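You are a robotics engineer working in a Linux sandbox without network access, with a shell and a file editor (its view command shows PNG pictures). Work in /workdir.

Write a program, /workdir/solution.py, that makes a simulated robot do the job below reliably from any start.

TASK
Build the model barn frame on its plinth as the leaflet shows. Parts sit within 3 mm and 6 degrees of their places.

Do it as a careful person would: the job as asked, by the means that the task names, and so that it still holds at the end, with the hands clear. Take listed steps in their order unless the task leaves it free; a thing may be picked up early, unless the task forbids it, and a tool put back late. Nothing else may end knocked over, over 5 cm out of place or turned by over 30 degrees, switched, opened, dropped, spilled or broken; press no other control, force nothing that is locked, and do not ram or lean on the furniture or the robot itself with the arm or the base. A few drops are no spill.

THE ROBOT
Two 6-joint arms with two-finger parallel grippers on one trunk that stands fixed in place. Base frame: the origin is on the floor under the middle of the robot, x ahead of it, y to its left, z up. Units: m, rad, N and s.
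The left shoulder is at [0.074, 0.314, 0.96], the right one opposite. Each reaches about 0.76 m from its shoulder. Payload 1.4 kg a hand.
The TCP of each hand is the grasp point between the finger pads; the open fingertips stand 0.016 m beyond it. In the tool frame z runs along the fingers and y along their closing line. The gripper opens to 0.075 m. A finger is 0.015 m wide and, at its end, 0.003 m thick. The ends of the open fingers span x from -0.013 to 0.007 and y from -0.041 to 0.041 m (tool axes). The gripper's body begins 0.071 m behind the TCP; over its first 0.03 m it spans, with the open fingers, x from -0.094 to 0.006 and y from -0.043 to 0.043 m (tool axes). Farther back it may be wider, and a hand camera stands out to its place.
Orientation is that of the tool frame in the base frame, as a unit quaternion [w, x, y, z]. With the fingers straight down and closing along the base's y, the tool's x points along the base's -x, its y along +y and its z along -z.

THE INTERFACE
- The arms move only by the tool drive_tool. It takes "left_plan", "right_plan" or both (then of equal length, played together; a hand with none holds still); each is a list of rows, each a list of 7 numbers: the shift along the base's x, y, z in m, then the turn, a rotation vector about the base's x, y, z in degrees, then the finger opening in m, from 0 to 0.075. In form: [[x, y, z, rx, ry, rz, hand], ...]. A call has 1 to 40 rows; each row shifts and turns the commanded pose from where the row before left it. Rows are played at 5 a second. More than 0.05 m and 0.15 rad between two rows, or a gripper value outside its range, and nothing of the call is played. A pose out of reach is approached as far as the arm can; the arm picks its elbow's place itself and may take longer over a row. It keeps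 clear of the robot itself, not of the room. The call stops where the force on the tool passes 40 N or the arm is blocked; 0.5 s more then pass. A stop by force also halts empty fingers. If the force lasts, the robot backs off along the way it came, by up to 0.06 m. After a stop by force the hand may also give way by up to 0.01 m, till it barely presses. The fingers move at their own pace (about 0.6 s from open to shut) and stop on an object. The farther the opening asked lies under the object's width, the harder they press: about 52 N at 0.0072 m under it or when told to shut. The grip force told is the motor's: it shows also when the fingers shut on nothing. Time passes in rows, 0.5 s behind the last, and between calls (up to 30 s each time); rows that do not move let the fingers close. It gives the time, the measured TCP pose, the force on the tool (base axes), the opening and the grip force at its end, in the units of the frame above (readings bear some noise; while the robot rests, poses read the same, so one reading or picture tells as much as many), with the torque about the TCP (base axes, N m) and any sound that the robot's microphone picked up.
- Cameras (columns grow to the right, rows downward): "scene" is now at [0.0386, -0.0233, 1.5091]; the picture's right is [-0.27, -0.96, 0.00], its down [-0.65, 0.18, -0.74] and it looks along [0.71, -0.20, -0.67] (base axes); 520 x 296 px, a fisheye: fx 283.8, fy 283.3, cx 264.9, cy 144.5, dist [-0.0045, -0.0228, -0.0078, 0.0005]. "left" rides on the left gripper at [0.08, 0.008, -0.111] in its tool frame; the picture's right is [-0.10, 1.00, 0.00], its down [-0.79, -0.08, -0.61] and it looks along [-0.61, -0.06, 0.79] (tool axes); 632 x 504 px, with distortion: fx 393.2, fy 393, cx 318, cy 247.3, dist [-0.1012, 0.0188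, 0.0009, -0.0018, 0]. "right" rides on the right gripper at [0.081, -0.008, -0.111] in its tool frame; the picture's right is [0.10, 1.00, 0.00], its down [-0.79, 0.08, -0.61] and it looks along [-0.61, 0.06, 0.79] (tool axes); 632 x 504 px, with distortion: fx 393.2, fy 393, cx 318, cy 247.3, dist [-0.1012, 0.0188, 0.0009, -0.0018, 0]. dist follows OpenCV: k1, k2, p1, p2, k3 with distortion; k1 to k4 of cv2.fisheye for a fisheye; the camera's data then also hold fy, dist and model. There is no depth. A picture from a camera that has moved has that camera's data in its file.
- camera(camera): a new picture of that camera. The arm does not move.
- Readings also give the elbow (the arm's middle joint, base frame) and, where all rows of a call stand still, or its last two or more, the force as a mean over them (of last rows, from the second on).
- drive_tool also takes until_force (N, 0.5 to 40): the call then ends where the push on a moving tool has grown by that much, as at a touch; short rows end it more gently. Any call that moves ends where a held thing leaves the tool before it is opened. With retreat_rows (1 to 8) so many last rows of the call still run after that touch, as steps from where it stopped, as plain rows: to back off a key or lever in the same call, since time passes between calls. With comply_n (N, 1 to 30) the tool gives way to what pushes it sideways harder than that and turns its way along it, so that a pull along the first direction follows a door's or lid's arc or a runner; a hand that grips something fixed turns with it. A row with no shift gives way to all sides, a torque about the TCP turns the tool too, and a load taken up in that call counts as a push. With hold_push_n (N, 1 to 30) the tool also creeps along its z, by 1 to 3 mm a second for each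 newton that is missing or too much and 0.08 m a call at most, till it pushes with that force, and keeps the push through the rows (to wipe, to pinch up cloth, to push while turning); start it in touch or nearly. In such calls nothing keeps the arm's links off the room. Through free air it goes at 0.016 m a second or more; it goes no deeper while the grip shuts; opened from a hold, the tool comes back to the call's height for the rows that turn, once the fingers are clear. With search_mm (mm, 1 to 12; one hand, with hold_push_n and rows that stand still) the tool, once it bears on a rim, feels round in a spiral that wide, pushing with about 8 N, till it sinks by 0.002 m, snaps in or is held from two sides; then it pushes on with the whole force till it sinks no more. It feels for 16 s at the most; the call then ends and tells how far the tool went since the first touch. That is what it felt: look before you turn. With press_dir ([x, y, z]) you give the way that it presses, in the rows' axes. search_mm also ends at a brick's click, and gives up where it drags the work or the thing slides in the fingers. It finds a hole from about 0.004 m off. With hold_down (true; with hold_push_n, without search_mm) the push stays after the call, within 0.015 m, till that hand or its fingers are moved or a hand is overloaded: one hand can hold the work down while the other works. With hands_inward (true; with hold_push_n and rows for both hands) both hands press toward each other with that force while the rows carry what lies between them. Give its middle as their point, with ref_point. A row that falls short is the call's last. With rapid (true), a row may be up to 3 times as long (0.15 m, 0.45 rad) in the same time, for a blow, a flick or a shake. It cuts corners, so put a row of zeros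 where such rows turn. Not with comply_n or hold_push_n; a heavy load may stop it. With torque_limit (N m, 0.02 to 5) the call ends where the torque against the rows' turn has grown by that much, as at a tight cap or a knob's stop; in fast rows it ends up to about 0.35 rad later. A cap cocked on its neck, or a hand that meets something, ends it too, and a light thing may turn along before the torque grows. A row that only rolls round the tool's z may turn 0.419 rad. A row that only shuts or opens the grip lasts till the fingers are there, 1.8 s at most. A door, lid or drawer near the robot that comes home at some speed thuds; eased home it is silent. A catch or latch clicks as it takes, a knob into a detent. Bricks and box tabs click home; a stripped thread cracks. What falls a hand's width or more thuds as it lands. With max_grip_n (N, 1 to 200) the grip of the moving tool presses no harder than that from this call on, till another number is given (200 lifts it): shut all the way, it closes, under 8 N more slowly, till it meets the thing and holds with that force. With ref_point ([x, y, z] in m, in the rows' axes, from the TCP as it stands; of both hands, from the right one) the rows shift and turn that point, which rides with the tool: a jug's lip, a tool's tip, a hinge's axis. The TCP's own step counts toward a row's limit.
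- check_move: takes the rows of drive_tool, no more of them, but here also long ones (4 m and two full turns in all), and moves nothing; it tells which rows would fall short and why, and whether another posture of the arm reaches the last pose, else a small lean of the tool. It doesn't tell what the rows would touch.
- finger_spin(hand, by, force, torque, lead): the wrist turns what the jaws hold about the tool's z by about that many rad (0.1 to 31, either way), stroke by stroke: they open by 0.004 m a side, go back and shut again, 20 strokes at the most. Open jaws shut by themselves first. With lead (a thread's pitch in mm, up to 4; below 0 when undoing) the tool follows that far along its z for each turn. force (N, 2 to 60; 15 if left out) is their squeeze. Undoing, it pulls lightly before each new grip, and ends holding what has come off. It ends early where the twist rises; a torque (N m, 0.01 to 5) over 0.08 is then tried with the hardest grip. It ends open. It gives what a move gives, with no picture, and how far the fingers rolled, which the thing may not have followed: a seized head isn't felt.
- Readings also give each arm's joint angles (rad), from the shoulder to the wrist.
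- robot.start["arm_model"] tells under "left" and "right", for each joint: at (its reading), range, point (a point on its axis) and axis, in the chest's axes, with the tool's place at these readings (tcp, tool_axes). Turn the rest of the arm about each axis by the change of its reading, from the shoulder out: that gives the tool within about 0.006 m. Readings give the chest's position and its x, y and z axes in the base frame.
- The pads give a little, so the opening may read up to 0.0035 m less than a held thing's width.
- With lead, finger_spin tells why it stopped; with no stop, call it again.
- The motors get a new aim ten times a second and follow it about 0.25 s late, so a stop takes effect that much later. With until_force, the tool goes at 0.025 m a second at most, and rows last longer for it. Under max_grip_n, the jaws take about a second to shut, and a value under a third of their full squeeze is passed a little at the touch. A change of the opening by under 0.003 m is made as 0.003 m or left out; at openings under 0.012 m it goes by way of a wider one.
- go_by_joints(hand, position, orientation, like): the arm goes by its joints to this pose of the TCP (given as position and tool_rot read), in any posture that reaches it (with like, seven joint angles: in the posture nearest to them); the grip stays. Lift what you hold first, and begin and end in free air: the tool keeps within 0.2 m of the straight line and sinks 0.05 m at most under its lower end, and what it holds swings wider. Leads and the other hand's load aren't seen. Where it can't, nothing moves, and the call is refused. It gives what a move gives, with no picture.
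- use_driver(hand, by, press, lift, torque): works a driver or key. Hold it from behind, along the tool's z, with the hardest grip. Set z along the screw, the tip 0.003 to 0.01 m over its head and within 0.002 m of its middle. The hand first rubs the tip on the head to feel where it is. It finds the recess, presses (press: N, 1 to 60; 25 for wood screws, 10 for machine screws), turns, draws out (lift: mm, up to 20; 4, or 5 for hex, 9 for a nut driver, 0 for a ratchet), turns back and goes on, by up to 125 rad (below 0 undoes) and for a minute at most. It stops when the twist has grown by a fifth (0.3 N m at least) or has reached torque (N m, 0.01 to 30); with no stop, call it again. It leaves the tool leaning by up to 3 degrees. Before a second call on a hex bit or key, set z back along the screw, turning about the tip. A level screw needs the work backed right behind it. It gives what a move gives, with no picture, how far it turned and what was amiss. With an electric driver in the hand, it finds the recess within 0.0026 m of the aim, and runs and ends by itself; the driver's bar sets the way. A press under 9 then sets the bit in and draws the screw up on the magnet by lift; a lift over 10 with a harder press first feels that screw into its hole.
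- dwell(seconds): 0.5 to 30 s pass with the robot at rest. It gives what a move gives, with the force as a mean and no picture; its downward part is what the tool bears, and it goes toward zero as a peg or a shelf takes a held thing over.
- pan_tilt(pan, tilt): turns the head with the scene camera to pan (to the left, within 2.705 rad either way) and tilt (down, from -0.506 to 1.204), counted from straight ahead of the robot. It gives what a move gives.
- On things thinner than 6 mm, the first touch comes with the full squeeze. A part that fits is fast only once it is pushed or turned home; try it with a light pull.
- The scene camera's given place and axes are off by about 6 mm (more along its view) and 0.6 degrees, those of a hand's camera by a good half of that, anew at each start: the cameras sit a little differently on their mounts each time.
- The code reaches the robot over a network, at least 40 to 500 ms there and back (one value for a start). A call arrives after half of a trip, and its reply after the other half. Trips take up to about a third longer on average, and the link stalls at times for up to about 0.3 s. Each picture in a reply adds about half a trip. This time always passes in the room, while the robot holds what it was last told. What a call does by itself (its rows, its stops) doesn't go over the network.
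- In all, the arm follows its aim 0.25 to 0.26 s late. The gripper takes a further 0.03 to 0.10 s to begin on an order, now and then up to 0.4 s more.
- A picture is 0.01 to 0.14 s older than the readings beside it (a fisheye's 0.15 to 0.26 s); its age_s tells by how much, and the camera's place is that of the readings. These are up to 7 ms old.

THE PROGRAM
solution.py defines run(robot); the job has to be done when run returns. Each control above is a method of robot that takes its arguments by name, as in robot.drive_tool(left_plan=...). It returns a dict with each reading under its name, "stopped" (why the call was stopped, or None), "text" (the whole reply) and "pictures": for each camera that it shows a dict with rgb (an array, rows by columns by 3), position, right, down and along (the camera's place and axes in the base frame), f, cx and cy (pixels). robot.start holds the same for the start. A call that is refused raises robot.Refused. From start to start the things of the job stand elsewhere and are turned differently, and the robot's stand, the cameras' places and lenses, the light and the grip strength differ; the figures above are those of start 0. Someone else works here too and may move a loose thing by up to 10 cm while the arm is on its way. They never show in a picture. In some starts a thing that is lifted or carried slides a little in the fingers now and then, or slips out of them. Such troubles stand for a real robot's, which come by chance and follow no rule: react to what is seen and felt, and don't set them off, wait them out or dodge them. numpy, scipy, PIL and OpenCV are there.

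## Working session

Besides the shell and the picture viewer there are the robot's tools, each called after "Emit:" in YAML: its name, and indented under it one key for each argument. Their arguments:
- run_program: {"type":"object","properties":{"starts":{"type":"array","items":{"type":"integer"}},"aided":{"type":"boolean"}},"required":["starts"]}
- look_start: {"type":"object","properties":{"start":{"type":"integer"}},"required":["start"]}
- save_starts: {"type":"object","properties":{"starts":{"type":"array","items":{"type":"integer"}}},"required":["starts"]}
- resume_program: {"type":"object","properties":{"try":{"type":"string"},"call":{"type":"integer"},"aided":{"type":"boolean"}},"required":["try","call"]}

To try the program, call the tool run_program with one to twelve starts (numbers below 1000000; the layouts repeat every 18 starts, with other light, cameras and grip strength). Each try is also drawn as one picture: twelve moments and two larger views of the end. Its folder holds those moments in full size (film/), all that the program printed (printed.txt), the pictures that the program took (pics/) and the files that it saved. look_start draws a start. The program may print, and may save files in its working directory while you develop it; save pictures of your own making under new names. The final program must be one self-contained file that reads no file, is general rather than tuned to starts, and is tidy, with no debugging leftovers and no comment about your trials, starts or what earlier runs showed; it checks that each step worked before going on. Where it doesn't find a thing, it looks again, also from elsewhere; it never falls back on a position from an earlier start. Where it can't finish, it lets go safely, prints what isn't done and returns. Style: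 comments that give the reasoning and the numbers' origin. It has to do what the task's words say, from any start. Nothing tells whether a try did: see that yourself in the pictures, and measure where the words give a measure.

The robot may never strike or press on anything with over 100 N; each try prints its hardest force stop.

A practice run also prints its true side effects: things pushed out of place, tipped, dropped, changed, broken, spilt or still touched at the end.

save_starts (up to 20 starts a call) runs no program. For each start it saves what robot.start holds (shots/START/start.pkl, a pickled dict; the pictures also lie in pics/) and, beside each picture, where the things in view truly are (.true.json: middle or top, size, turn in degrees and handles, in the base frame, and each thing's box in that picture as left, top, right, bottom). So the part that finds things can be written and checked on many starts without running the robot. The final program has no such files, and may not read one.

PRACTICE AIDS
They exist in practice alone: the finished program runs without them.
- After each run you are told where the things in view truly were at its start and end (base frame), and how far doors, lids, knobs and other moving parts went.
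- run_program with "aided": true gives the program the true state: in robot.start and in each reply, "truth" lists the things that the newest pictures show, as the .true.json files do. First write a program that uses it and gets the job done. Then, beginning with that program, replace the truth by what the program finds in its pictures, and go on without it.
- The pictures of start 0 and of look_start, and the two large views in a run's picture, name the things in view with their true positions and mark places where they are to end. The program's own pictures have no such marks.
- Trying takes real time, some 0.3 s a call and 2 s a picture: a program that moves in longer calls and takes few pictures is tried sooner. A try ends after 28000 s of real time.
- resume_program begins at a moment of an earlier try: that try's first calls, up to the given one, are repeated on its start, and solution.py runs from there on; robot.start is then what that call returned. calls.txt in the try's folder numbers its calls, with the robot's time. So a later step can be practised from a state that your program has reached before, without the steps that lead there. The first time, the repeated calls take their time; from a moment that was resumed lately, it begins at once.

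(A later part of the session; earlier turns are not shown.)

```bash
cd /workdir/prog; cat d_xfind.py e_arm.py
```

```text
# ---------------------------------------------------------------------------------------------------- finding

class Clues:
    """How much better each material would explain the pixels of a view than the known scene does. All is kept in the
    table's frame, which stays valid when the table is later found a little elsewhere."""

    def __init__(self, view, table, scene):
        self.view, self.step = view, 1 if view.fisheye else 2
        size, eye = view.size // self.step, view.camera.pose()
        rays = view.rays((np.dstack(np.indices(size[::-1])[::-1]) + 0.5) * self.step - 0.5)
        depth, _, material, _ = cast([(body.shape, body.pose()) for body in scene], eye[:3, 3], rays)
        image = cv2.resize(view.image, size, interpolation=cv2.INTER_AREA)
        likeness = view.likeness(image).reshape(PAPER + 1, -1)
        # The table's rim, the leaflet's drawings, the hands and overexposed pine would only mislead.
        bleached = (material == PINE) & (image[..., 1].ravel() > 235)
        known = np.uint8(np.isin(material, list(COLOURS)) & ~bleached).reshape(size[::-1])
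        known = cv2.erode(known, np.ones((7, 7))).ravel()
        # A material has to beat the expected one, and must not fall far behind the likeliest.
        rival = np.maximum(likeness[material, np.arange(len(rays))], likeness.max(0) - 3)
        self.gain = np.clip((likeness - rival) / 3, -1, 1) * known
        self.eye, self.rays, self.depth = inv(table.pose()) @ eye, rays @ table.pose()[:3, :3], depth

    def worth(self, skin, poses):
        """The picture's area that confirms the skin at each of the poses, less the area that refutes it."""
        points = np.einsum("pij,nj->pni", poses[:, :3, :3], skin[:, :3], optimize=True) + poses[:, None, :3, 3]
        uv, toward = self.view.pixels(points, self.eye), self.eye[:3, 3] - points
        index = np.int32((uv.clip(0, self.view.size - 2) + 0.5) // self.step) @ [1, self.view.size[0] // self.step]
        reach = norm(toward, axis=2)
        facing = np.maximum(((toward @ poses[:, :3, :3]) * skin[:, 3:6]).sum(2), 0) / reach
        area = facing * (self.eye[2, 3] / reach) ** 2 * self.view.holds(uv, 0) * (reach < self.depth[index] + 2 * MM)
        # On average a quarter of a body's skin faces the eye, so a perfect match is worth about 1.
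        return 4 * (area * self.gain[skin[:, 6].astype(int), index]).mean(1)


class Relief:
    """The heights of the known things over the table, in cells of 3 mm."""

    def __init__(self, table, things):
        self.heights = np.zeros((400, 700), np.float32)
        for body in things:
            T = inv(table.pose()) @ body.pose()
            for corners in body.shape.corners:
                corners, cover = carry(T, corners), np.zeros_like(self.heights)
                cv2.fillConvexPoly(cover, cv2.convexHull(self.cells(corners)[:, ::-1].copy()), corners[:, 2].max())
                self.heights = np.maximum(self.heights, cover)
        # Shrunk by a cell, so that a part that only touches a neighbour does not seem to lie on it.
        self.heights = cv2.erode(self.heights, np.ones((3, 3)))

    def cells(self, points):
        return np.int32(np.clip(points[..., :2] / (3 * MM) + [0, 350], 0, [399, 699]))

    def gaps(self, points, poses):
        """How far the points could sink together from each of the poses."""
        points = np.einsum("pij,nj->pni", poses[:, :3, :3], points, optimize=True) + poses[:, None, :3, 3]
        return (points[..., 2] - self.heights[tuple(np.moveaxis(self.cells(points), -1, 0))]).min(1)


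# The ways in which a thing comes to rest on something flat, twins aside. The lantern lies on its eaves and a leg.
RESTS = {"post": [(X, 0), (X, 90)], "truss": [(X, 0), (X, 90)], "plate": [(X, 0), (X, 0), (X, 90)],
         "purlin": [(X, 0), (X, 0), (X, 90), (X, 180)], "ridge": [(X, 0), (X, 0), (X, 90), (X, 180)],
         "lantern": [(X, 0), (X, 86.5), (Y, 86.5)]}


def find(family, clues, relief, near, radius, upright=False, tilting=False):
    """Where a body, with what stands on it, explains the clues best: a few poses on the table, the best first.
    Poses are drawn so that they cover a telling pixel, and the better ones are improved by ever smaller changes."""
    body = family[0]
    skin = np.vstack([np.c_[carry(T, b.shape.skin[:, :3]), b.shape.skin[:, 3:6] @ T[:3, :3].T, b.shape.skin[:, 6:]]
                      for b in family for T in [inv(body.pose()) @ b.pose()]])
    skin = skin[RNG.choice(len(skin), 600, p=skin[:, 7] / skin[:, 7].sum())]
    rests = np.array([turn(axis, angle * DEG) for axis, angle in ([(X, 0)] if upright else RESTS[body.kind])])
    feet = body.shape.outline[RNG.permutation(len(body.shape.outline))[:120]]

    def score(poses, rest, points):
        poses[:, Z, 3] = np.maximum(poses[:, Z, 3], -(poses[:, Z, :3] @ feet.T).min(1))
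        gaps = relief.gaps(feet, poses)
        if not tilting:
            poses[:, Z, 3] -= gaps
        # Floating, sinking and leaning count against a pose, but clear pictures can outweigh that.
        lean = norm(poses[:, 2, :3] - rest[:, 2, :3], axis=1)
        odd = np.minimum(np.abs(gaps) / 0.008, 1) + np.minimum(lean / 0.2, 1)
        far = (norm(poses[:, :2, 3] - near[:2], axis=1) / radius) ** 2
        return np.mean([clue.worth(skin[:points], poses) for clue in clues], 0) - 0.04 * (tilting * odd + far)

    poses, rest = [], rests[RNG.integers(len(rests), size=6000)]
    for clue, own in zip(clues, np.array_split(rest, len(clues))):
        far = norm((clue.eye[:3, 3] + clue.depth[:, None] * clue.rays - near)[:, :2], axis=1) / radius
        odds = (np.maximum(clue.gain[skin[:40, 6].astype(int)], 0).mean(0) ** 2 + 1e-6) / (1 + far ** 4)
        pixel = RNG.choice(len(odds), len(own), p=odds / odds.sum())
        T = np.tile(np.eye(4), (len(own), 1, 1))
        T[:, :3, :3] = Rotation.from_euler("z", RNG.uniform(0, 2 * np.pi, len(own))).as_matrix() @ own[:, :3, :3]
        spot = np.einsum("pij,pj->pi", T[:, :3, :3], skin[RNG.integers(len(skin), size=len(own)), :3])
        rise = spot[:, 2] - (T[:, 2, :3] @ feet.T).min(1)
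        reach = clue.depth[pixel] + rise / np.minimum(clue.rays[pixel, 2], -0.2)
        T[:, :3, 3] = clue.eye[:3, 3] + reach[:, None] * clue.rays[pixel] - spot
        poses.append(T)
    poses = np.vstack(poses)
    scores = score(poses, rest, 80)
    size = body.shape.high - body.shape.low
    for keep, scale, points in ((200, 1, 80), (120, 0.7, 120), (80, 0.5, 160), (50, 0.3, 250), (30, 0.2, 400),
                                (24, 0.12, 600), (16, 0.08, 600), (12, 0.05, 600), (12, 0.03, 600)):
        best = np.argsort(-scores)[:keep]
        poses, rest = np.repeat(poses[best], 16, 0), rest[best]
        steps = RNG.normal(size=(len(poses), 6)) * (RNG.random((len(poses), 6)) < 0.6) * scale
        steps[::16] = 0
        middle = poses[:, :3, :3] @ body.shape.middle + poses[:, :3, 3]
        middle += np.einsum("pij,pj->pi", poses[:, :3, :3], steps[:, :3] * (0.01 + 0.2 * size))
        poses[:, :3, :3] = Rotation.from_rotvec(steps[:, 3:] * [tilting, tilting, 1] * 0.35).as_matrix() @ poses[:, :3, :3]
        poses[:, :3, 3] = middle - poses[:, :3, :3] @ body.shape.middle
        scores = score(poses, np.repeat(rest, 16, 0), points).reshape(-1, 16)
        poses, scores = poses[scores.argmax(1) + 16 * np.arange(len(rest))], scores.max(1)
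    return poses[np.argsort(-scores)[:6]]


def mat_corners(view, height):
    """The corners of the green mat that covers the table, in mm."""
    likeness = view.likeness(view.image)
    mat = cv2.morphologyEx(np.uint8((likeness.argmax(0) == MAT) & (likeness[MAT] > 2)), cv2.MORPH_OPEN, np.ones((5, 5)))
    _, labels, stats, _ = cv2.connectedComponentsWithStats(mat)
    pixels = np.argwhere((mat > 0) & (stats[labels, cv2.CC_STAT_AREA] > 2000))
    if len(pixels) < 10000:
        raise Setback("the table is not in sight")
    rays, eye = view.rays(pixels[:, ::-1]), view.camera.pose()[:3, 3]
    return cv2.boxPoints(cv2.minAreaRect(np.float32((eye + rays * (height - eye[2]) / rays[:, 2:])[:, :2] / MM)))


def table_shape(corners):
    return Shape([([(x, y, z) for x, y in corners for z in (-20, 0)], MAT)], spacing=0.02)
# ------------------------------------------------------------------------------------------------------- arms

class Arm(Body):
    """An arm as a body: its pose is the true tool's, its states are the errors of its joint readings."""

    # Zero errors grow toward the wrist (the hand is 2 to 6 degrees off), each gear has some play, and a rest of
    # about 2 mrad changes from place to place.
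    ZERO = np.array([0.5, 0.5, 0.6, 2.5, 1.3, 2.5]) * DEG
    PLAY = np.array([0.3, 0.1, 0.1, 0.1, 0.15, 0.15]) * DEG
    REST = 0.002
    SAG = np.full(6, 0.6) * DEG
    # Friction keeps a sliding joint this far behind its aim; at the shoulder it grows with the load. Small steps stick
    # and slip, but a steady ramp repeats this lag to about 2 mrad.
    LAG = np.array([6, 23, 14, 12, 12, 9]) * 1e-3

    def __init__(self, world, robot, name):
        self.robot, self.name, self.side = robot, name, 1 if name == "left" else -1
        self.errors, self.motor, self.sense, self.held = np.zeros(24), None, np.zeros(6), None
        mount = Body(world, "mount", None, np.eye(4), spread(0, 0))
        mount.loosen(spread(15, (0.25, 1, 0)), shift(*shoulder(self.side)))
        super().__init__(world, "hand", mount, np.eye(4), np.r_[np.full(6, self.REST), self.ZERO, self.PLAY, self.SAG])
        self.fingers = [Body(world, "finger", self, np.eye(4), spread((0, 0.15, 0), 0), finger_shape(s, s == self.side))
                        for s in (1, -1)]
        self.opening, self.parked = WIDE_OPEN, False
        # The trim is learned from every move: an offset of the commanded pose, and each joint's extra lag either way.
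        self.trim, self.doubt = np.zeros(18), np.eye(18) * 0.004 ** 2
        self.anchor(robot.start)
        bracket = inv(self.told_pose(robot.start)) @ camera_pose(robot.start["pictures"][name])
        self.camera = Body(world, "camera", self, bracket, spread(3.5, 0.4))
        # The errors make up for one another so far that the fingertips lie within some millimetres of their readings.
        H = (adjoint(shift(*-self.T[:3, 3])) @ self.lever())[:3]
        world.P = world.P - world.P @ H.T @ inv(H @ world.P @ H.T + np.eye(3) * (4 * MM) ** 2) @ H @ world.P

    def told_pose(self, reply):
        w, x, y, z = reply[self.name + "_tool_rot"]
        return frame(Rotation.from_quat([x, y, z, w]).as_matrix(), reply[self.name + "_position"])

    def motors(self, reply):
        a, s = reply[self.name + "_joint angles"], -self.side
        return np.array([s * a[0], a[1], a[3], a[4], s * (a[5] - np.pi / 2), s * a[6]])

    def read(self, reply):
        motor = self.motors(reply)
        if self.motor is not None and (motor != self.motor).any():
            kept, rest = 0.85 * np.exp(-norm(motor - self.motor) / 0.5), slice(self.states.start, self.states.start + 6)
            self.errors[:6] *= kept
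            self.world.P[rest] *= kept
            self.world.P[:, rest] *= kept
            self.world.P[rest, rest] += (1 - kept ** 2) * self.REST ** 2 * np.eye(6)
        self.motor, self.width = motor, reply[self.name + "_grip_width"]
        for finger, sign in zip(self.fingers, (1, -1)):
            finger.attach(self, shift(y=sign * self.width / 2), spread((0, 0.15, 0), 0))
        self.correct(0)

    def terms(self, q, sense):
        """The joints' errors per state, in a posture and with each gear's play taken up in the given sense."""
        frames = joint_frames(self.side, q)
        weight_at = carry(frames[-1], [0.01, 0, 0.06])
        load = [np.cross(weight_at - T[:3, 3], [0, 0, -1]) @ T[:3, axis] / arm
                for T, axis, arm in zip(frames, JOINT_AXES, (1, 0.4, 0.25, 0.1, 0.05, 0.01))]
        return np.hstack([np.eye(6), np.eye(6), np.diag(sense), np.diag(load)])

    def correct(self, step):
        self.errors = self.errors + step
        self.q = self.motor + self.terms(self.motor, self.sense) @ self.errors
        self.T = tool_at(self.side, self.q)

    def axes(self, q):
        """The tool's small motion about the base frame's origin, per turn of each joint."""
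        return np.array([adjoint(T)[:, 3 + axis] for T, axis in zip(joint_frames(self.side, q), JOINT_AXES)]).T

    def lever(self):
        S = self.parent.lever()
        S[:, self.states] = adjoint(self.parent.T) @ self.axes(self.q) @ self.terms(self.motor, self.sense)
        return S

    def solids(self, T, width, load=None):
        """The shapes of the hand with its tool at T, and of a load given as (shape, pose in the tool's frame)."""
        pieces = [(finger.shape, shift(y=sign * width / 2)) for finger, sign in zip(self.fingers, (1, -1))]
        pieces += [(self.shape, np.eye(4)), (self.camera.shape, self.camera.T)] + ([load] if load else [])
        return [(shape, T @ place) for shape, place in pieces]

    def load(self):
        return self.held and (self.held.shape, self.held.T)

    def tool(self, q):
        return self.parent.T @ tool_at(self.side, q)

    def solve(self, T):
        return joints_for(self.side, inv(self.parent.T) @ T, self.errors[6:12] + self.errors[18:] * [0, 1, 1, 0, 0, 0])

    def joints(self, T):
        q, margin = self.solve(T)
        if margin < 0.01:
            raise Setback("the pose is out of reach")
        return q

    def anchor(self, reply):
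        """At the start and after a stop, the robot counts its rows from where the arm is."""
        self.read(reply)
        self.aim, self.way, self.trim[:6] = self.motor, np.zeros(6), 0
        self.doubt[:6, :6] += np.diag(spread(4, 0.5)) ** 2

    def send(self, aims, rest=2, **options):
        """Play one row for each of the joints' aims, and some rows of rest."""
        poses, steps = [tool_at(self.side, q) for q in [self.aim, *aims]], []
        for step in map(offset, poses, poses[1:]):
            count = int(max(norm(step[:3]) / 0.045, norm(step[3:]) / 0.145)) + 1       # a row's limits
            steps += [step / count] * count
        steps += [np.zeros(6)] * rest
        rows = [[*map(float, np.r_[step[:3], step[3:] / DEG]), float(self.opening)] for step in steps]
        for first in range(0, len(rows), 40):
            reply = self.robot.drive_tool(**{self.name + "_plan": rows[first:first + 40]}, **options)
            if reply["stopped"] or any("reach" in key for key in reply):
                self.anchor(reply)
                raise Setback(f"the {self.name} arm stopped: {reply['stopped'] or 'out of reach'}")
        self.aim = [self.aim, *aims][-1]
        self.sense = np.tanh((self.aim - self.motors(reply)) / 0.005)
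        self.read(reply)
        if self.held and self.opening == 0 and self.width < 4 * MM:
            raise Setback(f"the {self.held.kind} has left the fingers")

    def trim_terms(self, q):
        return np.hstack([inv(adjoint(shift(*-tool_at(self.side, q)[:3, 3])) @ self.axes(q)),
                          np.diag(self.way < 0), np.diag(self.way > 0)])

    def learn(self, miss, slid, noise):
        """Update the trim by what the sliding joints missed. The tool's height scatters by 2 mm from call to call."""
        H = self.trim_terms(self.q)[slid]
        self.doubt += np.diag(np.r_[spread(0.5, 0.03), np.full(12, 0.001)]) ** 2
        scatter = np.outer(H[:, Z], H[:, Z]) * 0.002 ** 2 + np.eye(len(H)) * noise ** 2
        gain = self.doubt @ H.T @ inv(H @ self.doubt @ H.T + scatter)
        self.trim += gain @ miss[slid]
        self.doubt -= gain @ H @ self.doubt

    def move(self, path, rate, free=True):
        """Take the true arm through the postures in path, no joint faster than rate (rad a row). Only moves that end
        in free air teach the trim."""
        def aim_for(posture):
            terms = self.terms(posture, self.way)
            lag = self.LAG * self.way * [1, 0.15 + 0.85 * abs(terms[1, 19]), 1, 1, 1, 1]
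            return posture - terms @ self.errors + lag + self.trim_terms(posture) @ self.trim

        aims, q = [self.aim], self.q
        for goal in path:
            # A joint that reverses has its friction taken up first, so that all joints set off together.
            way = np.where(np.abs(goal - q) > 0.004, np.sign(goal - q), self.way)
            if (way != self.way).any():
                self.way = way
                aims.append(aim_for(q))
            start, end = aims[-1], aim_for(goal)
            step = offset(tool_at(self.side, start), tool_at(self.side, end))
            count = int(max(np.abs(end - start).max() / rate, norm(step[:3]) / 0.03, np.abs(end - start).sum() / 0.14)) + 1
            aims += list(np.linspace(start, end, count + 1)[1:])
            slid, q = np.abs(goal - q) > 0.015, goal
        self.send(aims[1:])
        if free and slid.any():
            self.learn(q - self.q, slid, 0.001 if rate < 0.012 else 0.004)

    def line(self, goal, rate=0.015, free=True):
        """Move the tool straight to goal, in pieces of 20 mm, over which the joints' arcs are straight enough."""
        start = self.pose()
        step = offset(start, goal)
        count = int(norm(step[:3]) / 0.02) + 1
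        self.move([self.joints(nudged(start, step * (k + 1) / count)) for k in range(count)], rate, free)

    def run_up(self, goal):
        """The posture from which to creep to goal: every joint gets 20 mrad of steady sliding at least, and in the
        sense in which it will go on when the tool is lowered further."""
        q = self.joints(goal)
        down = self.solve(shift(z=-0.012) @ goal)[0] - q
        return q - np.where(np.abs(down) > 0.003, np.sign(down), self.side) * np.maximum(np.abs(down), 0.02)

    def creep(self, goal):
        """Reach goal to about half a millimetre, from 12 mm above."""
        start, end = self.run_up(goal), self.joints(goal)
        if np.abs(start - self.q).max() > 0.008:
            self.move([start], 0.03)
        self.move([end], min(np.abs(end - start).max() / 5.5, 0.01))

    def grip(self, opening, force=40):
        self.opening = opening
        self.send([], rest=5, max_grip_n=force)

    def haul(self, goal):
        """Drag what the hand grips to goal. Under some 10 N the soft joints trail by centimetres, so their aims are
        pushed on until they follow. The strain is taken off again at the end, or the hand would leap when it opens."""
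        start, push = self.pose(), np.zeros(6)
        step = offset(start, goal)
        count = int(norm(step[:3]) / 0.015 + norm(step[3:]) / 0.12) + 1
        for k in range(1, count + 12):
            wanted = nudged(start, step * min(k / count, 1))
            left = offset(self.pose(), goal)
            if norm(left[:2]) < 4 * MM and abs(left[5]) < 2 * DEG:
                break
            aim = self.joints(wanted) - self.q + self.motor + push
            self.send(np.linspace(self.aim, aim, 5)[1:], rest=0)
            push = np.clip(push + 0.6 * np.clip(self.joints(wanted) - self.q, -0.08, 0.08), -0.4, 0.4)
        self.send(np.linspace(self.aim, self.motor, 12)[1:])
        self.way = np.zeros(6)
```

```bash
cd /workdir/prog; cat f_plan.py g_scene.py
```

```text
# ---------------------------------------------------------------------------------------------- grips and paths

def clearance(movers, obstacles, limit):
    """The least distance between two lists of (shape, pose), capped at limit."""
    for b, Tb in obstacles:
        centre = carry(Tb, b.middle)
        for a, Ta in movers:
            if norm(carry(Ta, a.middle) - centre) < a.radius + b.radius + limit:
                T = inv(Tb) @ Ta
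                limit = a.distance(carry(inv(T), b.outline), b.distance(carry(T, a.outline), limit))
                if limit < 0:
                    return limit
    return limit


# A way to hold a part: the tool's pose in the part's frame, the width between the fingers, and a cost.
Grip = collections.namedtuple("Grip", "T width cost")
PINCH = shift(z=10 * MM)


def grip_at(point, quarter, pitch, width, by_tip=False, cost=0.0):
    """The point is where the fingers' ends pinch, or with by_tip where their lowest corner comes."""
    lean = turn(Y, -pitch * DEG) @ FINGERS_DOWN @ inv(PINCH)
    lowest = carry(lean, box((-5, 5), (0,), (16.2,)) * MM)[:, 2].min()
    # Steep pitches serve parts that lie on their side; 3.7 mm less depth keeps the fingertips off the table.
    shy = -3.7 * MM * np.sign(pitch) * (abs(pitch) >= 45)
    return Grip(shift(*np.array(point) * MM) @ turn(Z, quarter * np.pi / 2) @ shift(shy, 0, -lowest * by_tip) @ lean,
                width * MM, cost)


def beam_grips(width, tip):
    """Best 30 mm past the middle: clear of the middle truss, and with the beam's own middle in view. The others are
    for when the arm does not reach that far, or something lies beside the beam."""
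    return [grip_at((x, 0, tip + higher), 0, pitch, width, True, (cost + higher) / 2) for pitch in PITCHES
            for x, cost in ((30, 0), (-35, 1), (65, 3), (-60, 4)) for higher in (0, 3)]


# Posts are held near the top, a truss by its cheeks, which shows the camera its face, and the lantern by its eaves.
PITCHES = list(range(-40, 41, 10))
STEEP = PITCHES + [sign * pitch for sign in (1, -1) for pitch in (45, 50, 55, 60, 75, 90, 105, 120)]
GRIPS = {"post": [grip_at((0, 0, 80), 0, pitch, 14) for pitch in STEEP],
         "plate": beam_grips(14, 2.6), "purlin": beam_grips(10, 4), "ridge": beam_grips(12, 8),
         "truss": [grip_at((0, 0, 62), 1, pitch, 24, True) if abs(pitch) < 70 else grip_at((0, 0, 67), 1, pitch, 24)
                   for pitch in STEEP],
         "lantern": [grip_at((0, 0, 33), k, pitch, 30) for k in (0, 1) for pitch in STEEP],
         "plinth": [grip_at((0, y, z), k, pitch, 30, True) for y in (-48, 48) for k, z in ((0, 17), (1, 24.5))
                    for pitch in PITCHES]}


def twins(kind):
    """The turns that leave a part looking the same."""
    return np.array([turn(Z, k * np.pi / 2) for k in (range(4) if kind == "post" else (0, 2))])


def route(arm, goal, obstacles, load):
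    """Postures that lead to goal, 20 mm clear of everything except close to the ends. The path is straight in the
    joints, between rungs above either end: straight up while the arm reaches, then by the shoulder alone."""
    ends = np.array([arm.tool(q)[:3, 3] for q in (arm.q, goal)])
    width = max(arm.width, arm.opening)
    # The hand may start in touch with something, and then only must not get deeper into it.
    slack = np.array([clearance(arm.solids(arm.pose(), width, load), obstacles, 2 * MM) - 1 * MM, 1 * MM])

    def free(a, b):
        length = norm(arm.tool(a)[:3, 3] - arm.tool(b)[:3, 3]) + 0.15 * np.abs(a - b)[3:].sum()
        for q in np.linspace(a, b, int(length / 0.015) + 2)[1:]:
            T = arm.tool(q)
            need = min(0.02, (slack + 0.2 * norm(ends - T[:3, 3], axis=1)).min())
            if clearance(arm.solids(T, width, load), obstacles, need) < need:
                return False
        return True

    def ladder(q):
        rungs = [q]
        for _ in range(6):
            higher, margin = arm.solve(shift(z=0.035) @ arm.tool(rungs[-1]))
            higher = higher if margin > 0.05 else rungs[-1] - 0.07 * np.eye(6)[1]
            if not free(rungs[-1], higher):
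                break
            rungs.append(higher)
        return rungs

    up, down = ladder(arm.q), ladder(goal)
    for i, j in sorted(np.ndindex(len(up), len(down)), key=lambda pair: sum(pair) + 0.1 * abs(pair[0] - pair[1])):
        if free(up[i], down[j]):
            return up[1:i + 1] + down[j::-1]
    raise Setback("there is no free path")


# -------------------------------------------------------------------------------------------------- the scene

TABLE_HEIGHT = 0.74
# Where a thing is modelled rightly, 60 to 90 % of its edge points are found in a picture, and under half only in the
# deepest shadow. Fewer than 60 points tell too little.
FAIR_SHARE, POOR_SHARE, ENOUGH_POINTS = 0.5, 0.35, 60


class Scene:
    """What is known of the things on the table, and the looking that keeps it true."""

    def __init__(self, robot):
        self.robot, self.world = robot, World()
        self.arms = [Arm(self.world, robot, name) for name in ("left", "right")]
        self.table = Body(self.world, "table", None, shift(z=TABLE_HEIGHT), spread(0, 0),
                          table_shape([(x, y) for x in (200, 2000) for y in (-800, 800)]))
        self.head = Body(self.world, "camera", None, np.eye(4), spread(0, 0))
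        self.stand = Body(self.world, "stand", None, np.eye(4), spread(0, 0))
        self.things, self.parts, self.scenery = [], [], [self.table]
        # The arm and tool pose being tried, and those that have led to setbacks.
        self.attempt, self.failures = None, []

    # ---- moving

    def obstacles(self, but=None):
        return [(body.shape, body.pose()) for body in self.scenery + self.things + [self.stand] if body is not but]

    def inset(self, points):
        """How far points lie inside the table's rim."""
        sides = self.table.shape.planes[0][np.abs(self.table.shape.planes[0][:, 2]) < 0.5]
        return -(carry(inv(self.table.pose()), points) @ sides[:, :3].T + sides[:, 3]).max(-1)

    def drive(self, arm, posture):
        other = self.arms[arm.side > 0]
        obstacles = self.obstacles(arm.held) + other.solids(other.pose(), other.width, other.load())
        arm.move(route(arm, posture, obstacles, arm.load()), 0.1)

    def park(self, arm):
        if not arm.parked:
            self.drive(arm, PARKED[arm.side])
            arm.parked = True

    def travel(self, arm, T):
        """Only one arm at a time works over the table."""
        self.park(self.arms[arm.side > 0])
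        arm.parked = False
        self.drive(arm, arm.joints(T))

    def effort(self, arm, tools):
        """How awkward tool poses are, with the 35 mm above them that the approach needs. It is infinite out of reach,
        and where the hand leans so far that its camera would meet the table. What has failed before counts more."""
        q, margin = arm.solve(tools)
        margin = np.minimum(margin, arm.solve(shift(z=0.035) @ tools)[1] + 0.03)
        lean = np.arccos(np.clip(-tools[..., 2, 2], -1, 1))
        fine = (margin > 0.07) & (lean < 62 * DEG) & ((tools @ arm.camera.T)[..., 2, 3] > TABLE_HEIGHT + 0.04)
        # With the elbow bent by less than 0.6 rad, the tool's scatter grows from 2 mm to 6.
        stretch = (0.6 / np.maximum(q[..., 2] - ELBOW_BEND, 0.3)) ** 4
        effort = np.where(fine, 0.1 / np.maximum(margin, 0.07) + stretch + (lean / (35 * DEG)) ** 2, np.inf)
        for culprit, T in self.failures:
            if culprit is arm:
                effort = effort + 6 * (norm((tools - T) * [1, 1, 1, 15], axis=(-2, -1)) < 0.4)
        return effort

    # ---- seeing

    def in_view(self):
        """The things whose edges are matched, and those that only hide them."""
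        hands = [body for arm in self.arms for body in (arm, *arm.fingers)]
        return [body for body in self.things if not body.lost], self.scenery + hands

    def clues(self, view):
        return Clues(view, self.table, sum(self.in_view(), []))

    def overview(self):
        for arm in self.arms:
            self.park(arm)
        return View(self.robot.camera(camera="scene")["pictures"]["scene"], self.head)

    def look(self, arm):
        """Take a picture with a hand and fit the scene to it. What fits badly gets the chance to have moved."""
        view = View(self.robot.camera(camera=arm.name)["pictures"][arm.name], arm.camera)
        things, others = self.in_view()
        bodies, others = things + arm.fingers, [body for body in others if body not in arm.fingers]
        before = self.world.save()
        fits = self.world.observe(view, bodies, others)
        plain = self.world.save()
        poor = [body for body in things if fits[body].count >= ENOUGH_POINTS and fits[body].share < FAIR_SHARE]
        movers = [body for body in poor if not any(body.parent.within(other) for other in poor)]
        while movers:
            self.world.restore(before)
            for body in movers:
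                self.unsettle(body, fits[body])
            refits = self.world.observe(view, bodies, others)
            moved = [body for body in movers if refits[body].share > max(FAIR_SHARE, fits[body].share + 0.12)]
            if moved == movers:
                fits = refits
                break
            self.world.restore(plain)
            movers = moved
        for body in things:
            body.fit = fits[body]
            if fits[body].count >= ENOUGH_POINTS:
                body.misses = body.misses + 1 if fits[body].share < POOR_SHARE else body.misses * (fits[body].share < 0.45)
                if body.kind == "lantern" and not body.misses:
                    self.check_saddle(body, view)
        return view

    def watch(self, arm, *bodies):
        """Look, and insist that the bodies are where they are thought to be."""
        for _ in range(2):
            self.look(arm)
            missed = [body.kind for body in bodies if body.misses]
            if not missed:
                return
        raise Setback(f"the {missed[0]} is not where it was")

    def unsettle(self, body, fit):
        """A held part slides down the fingers' faces and turns between them, a beam whose sides still fit can only
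        have slid lengthwise, and a board moves only along the table."""
        if body.parent in self.arms:
            up = body.parent.pose()[Z, :3]
            body.loosen(spread((0.7, 0.3, 3), (1.5, 7, 1.5)) * min(1 + body.misses, 3), PINCH @ turn(Y, np.arctan2(up[X], up[Z])))
        elif fit.sides >= FAIR_SHARE:
            body.loosen(spread((12, 0.3, 0.3), 0.1), body.T)
        else:
            body.loosen(spread((5, 5, 3), (3, 3, 4)) if body in self.parts else spread((10, 10, 0), (0, 0, 4)))

    def check_saddle(self, lantern, view):
        """A quarter turn changes nothing of the lantern but the way its saddle runs, so every picture votes on that."""
        others = [body for body in sum(self.in_view(), []) if body is not lantern]
        for sign in (1, -1):
            lantern.votes += sign * (Edges(view, [lantern], others).measure(0.8)[1] - 0.4).sum()
            lantern.T = lantern.T @ turn(Z, sign * np.pi / 2)
        if lantern.votes < 0:
            lantern.T, lantern.votes = lantern.T @ turn(Z, np.pi / 2), -lantern.votes

    def inspect(self, point, seen, arms=None):
        """Look at a point from 0.27 m, from the easiest direction that is not yet among those seen."""
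        options = []
        for arm, swing, pitch in itertools.product(arms or self.arms, range(-120, 121, 20), range(-10, 51, 10)):
            # The fingers hide the picture's middle, so the point is put 22 degrees off their line.
            T = shift(*point) @ turn(Z, swing * DEG) @ turn(Y, -pitch * DEG) @ FINGERS_DOWN
            T = T @ shift(*-(arm.camera.T[:3, 3] + 0.27 * np.array([-np.sin(22 * DEG), 0, np.cos(22 * DEG)])))
            alike = sum(np.exp(-(norm(carry(T, arm.camera.T[:3, 3]) - eye) / 0.12) ** 2) for eye in seen)
            options.append((self.effort(arm, T) + 5 * alike + 0.5 * arm.parked + 3 * bool(arm.held), arm, T))
        for cost, arm, T in sorted(options, key=lambda option: option[0]):
            if cost < np.inf and clearance(arm.solids(T, WIDE_OPEN, arm.load()), self.obstacles(arm.held), 0.03) >= 0.03:
                arm.opening, self.attempt = 0 if arm.held else WIDE_OPEN, (arm, T)
                self.travel(arm, T)
                seen.append(arm.camera.pose()[:3, 3])
                return self.look(arm)
        raise Setback("no hand can look there")

    # ---- finding

    def family(self, body):
        return [body] + [other for other in self.things if other is not body and other.within(body)]

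    def guess(self, body, clues, near, radius, upright=False):
        """Put the body where the clues point. Returns the best few poses on the table."""
        below = [other for other in self.things if not other.lost and not other.within(body)] if body in self.parts else []
        poses = find(self.family(body), clues, Relief(self.table, below), carry(inv(self.table.pose()), near), radius,
                     upright or body not in self.parts, len(clues) > 1 and body in self.parts)
        body.attach(self.table, poses[0], spread((3, 3, 0), (0, 0, 1.5)))
        return poses

    def survey(self, tilt):
        """Find everything in the head's picture, the large things first, and then let the hands make sure of it."""
        self.robot.pan_tilt(pan=0.0, tilt=tilt)
        view = self.overview()
        self.things, self.parts, self.scenery = [], [], [self.table]
        self.head.attach(None, view.told_pose, spread(0, 0))
        self.table.attach(None, shift(z=TABLE_HEIGHT), spread(0, 0))
        corners = mat_corners(view, TABLE_HEIGHT)
        back, centre = corners[:, 0] > corners[:, 0].mean(), np.r_[corners.mean(0) * MM, TABLE_HEIGHT]
        depth = unit(corners[back].mean(0) - corners[~back].mean(0))

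        def discover(kind, near, radius, load=()):
            body = Body(self.world, kind, self.table, np.eye(4), spread(0, 0))
            self.parts += [body] * (kind in RESTS)
            clues = self.clues(view)
            self.things += [body] + [Body(self.world, name, body, T, spread((0.8, 0.8, 0.1), (0.1, 0.1, 0.6)))
                                     for name, T in load]
            self.guess(body, [clues], near, radius, upright=True)
            return body

        # Beyond 0.78 m no hand reaches the table, and the things that lie there would only mislead.
        self.table.shape = table_shape(corners + np.outer(back * (780 - corners[:, 0]), depth))
        # The leaflet faces the robot from behind the work, and its outline is the plainest in the picture.
        leaflet = Body(self.world, "leaflet", self.table, np.eye(4), spread(0, 0))
        self.adopt(leaflet, view, [shift(x, centre[Y]) for x in np.arange(0.45, 0.85, 0.03)], (8, 16))
        if not self.adopt(leaflet, view, [leaflet.T], (1, 4)):
            raise Setback("the leaflet cannot be found")
        self.scenery.append(leaflet)
        # The tray is square: only its plates tell which way round it lies.
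        self.tray = discover("tray", centre, 1, [("plate", shift(0, y * MM, 17 * MM)) for y in (67, 111)])
        self.things = [self.tray]
        self.plinth = discover("plinth", centre, 1)
        # The posts have play in their sockets, so all that they carry shifts together.
        self.roof = Body(self.world, "roof", self.plinth, np.eye(4), spread((0.4, 0.4, 0), (0, 0, 0.1)))
        self.rack = discover("rack", centre, 1, [("post", shift(x * MM, y * MM, 8 * MM)) for x, y in HOLDERS]
                             + [("truss", shift(x * MM, 0, 8 * MM) @ turn(Z, np.pi / 2)) for x in RAILS])
        self.parts = self.family(self.rack)[1:]
        beams = [discover(kind, self.tray.middle(), 0.12) for kind in ("purlin", "purlin", "ridge", "plate", "plate")]
        self.world.observe(view, *self.in_view())

        # The head's own error (6 mm and 0.6 degrees) shifts the whole table, and distorts it a little.
        self.head.loosen(spread(7, 0.6))
        self.table.loosen(spread((12, 12, 2), (0, 0, 0.6)), shift(*centre))
        for body in (self.tray, self.plinth, self.rack):
            body.loosen(spread((3, 3, 0), (0, 0, 1)))
        for beam in beams:
            beam.attach(self.tray, inv(self.tray.T) @ beam.T, spread((3, 3, 2), 1.5))
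            beam.misses = 2
        # The grey lantern on the grey tray is too faint for the head, so it is left to be searched for.
        lantern = Body(self.world, "lantern", self.tray, shift(y=-0.09), spread(0, 0))
        lantern.lost = True
        self.things.append(lantern)
        self.parts.append(lantern)
        for arm in self.arms:
            board = min((self.rack, self.tray), key=lambda body: norm(body.middle() - shoulder(arm.side)))
            self.inspect(board.middle(), [], [arm])
        self.inspect(self.plinth.middle(), [])

    def verify(self, body):
        """Look right at a thing that pictures have missed, and search for it if it is not there."""
        seen, body.misses = [], 0
        for _ in range(0 if body.lost else 2):
            self.inspect(body.middle(), seen)
            if not body.misses:
                return
        self.search(body)

    def search(self, body):
        """Look with the head and a hand, guess from all pictures so far, look at the guess from a new side, and so
        on, until the edges in two pictures in a row agree with the guess."""
        near, seen, family = body.middle(), [], self.family(body)
        for member in family:
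            member.lost = True
        view = self.overview()
        self.world.observe(view, *self.in_view())
        clues = [self.clues(view)]
        if body not in self.parts:
            self.guess(body, clues, near, 0.1)
        for attempt in range(7):
            view = self.inspect(body.middle(), seen)
            if not body.lost and not body.misses:
                return
            for member in family:
                member.lost = True
            clues.append(self.clues(view))
            if self.adopt(body, view, self.guess(body, clues, near, 0.1 + 0.04 * attempt)):
                for member in family:
                    member.lost, member.misses = False, 1
        for member in family:
            member.lost = True
        raise Setback(f"the {body.kind} cannot be found")

    def adopt(self, body, view, poses, scales=(1,)):
        """Keep that one of the poses which, once fitted, matches the view's edges best. Tells whether it is any good."""
        family = self.family(body)
        others = [other for other in sum(self.in_view(), []) if other not in family]
        sigma = spread(2.5, np.clip(0.2 / body.shape.radius, 2, 6)) * ([1] * 6 if body in self.parts else [1, 1, 0, 0, 0, 1])
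        before, trials = self.world.save(), []
        for T, scale in itertools.product(poses, scales):
            body.attach(body.parent, T, np.minimum(sigma * scale, 0.25), shift(*carry(T, body.shape.middle)))
            fit = self.world.observe(view, family, others)[body]
            trials.append((fit.count * (fit.share - POOR_SHARE), fit, self.world.save()))
            self.world.restore(before)
        _, fit, fitted = max(trials, key=lambda trial: trial[0])
        good = fit.count >= ENOUGH_POINTS and fit.share > 0.45
        if good:
            self.world.restore(fitted)
            body.votes = 0
        return good
```

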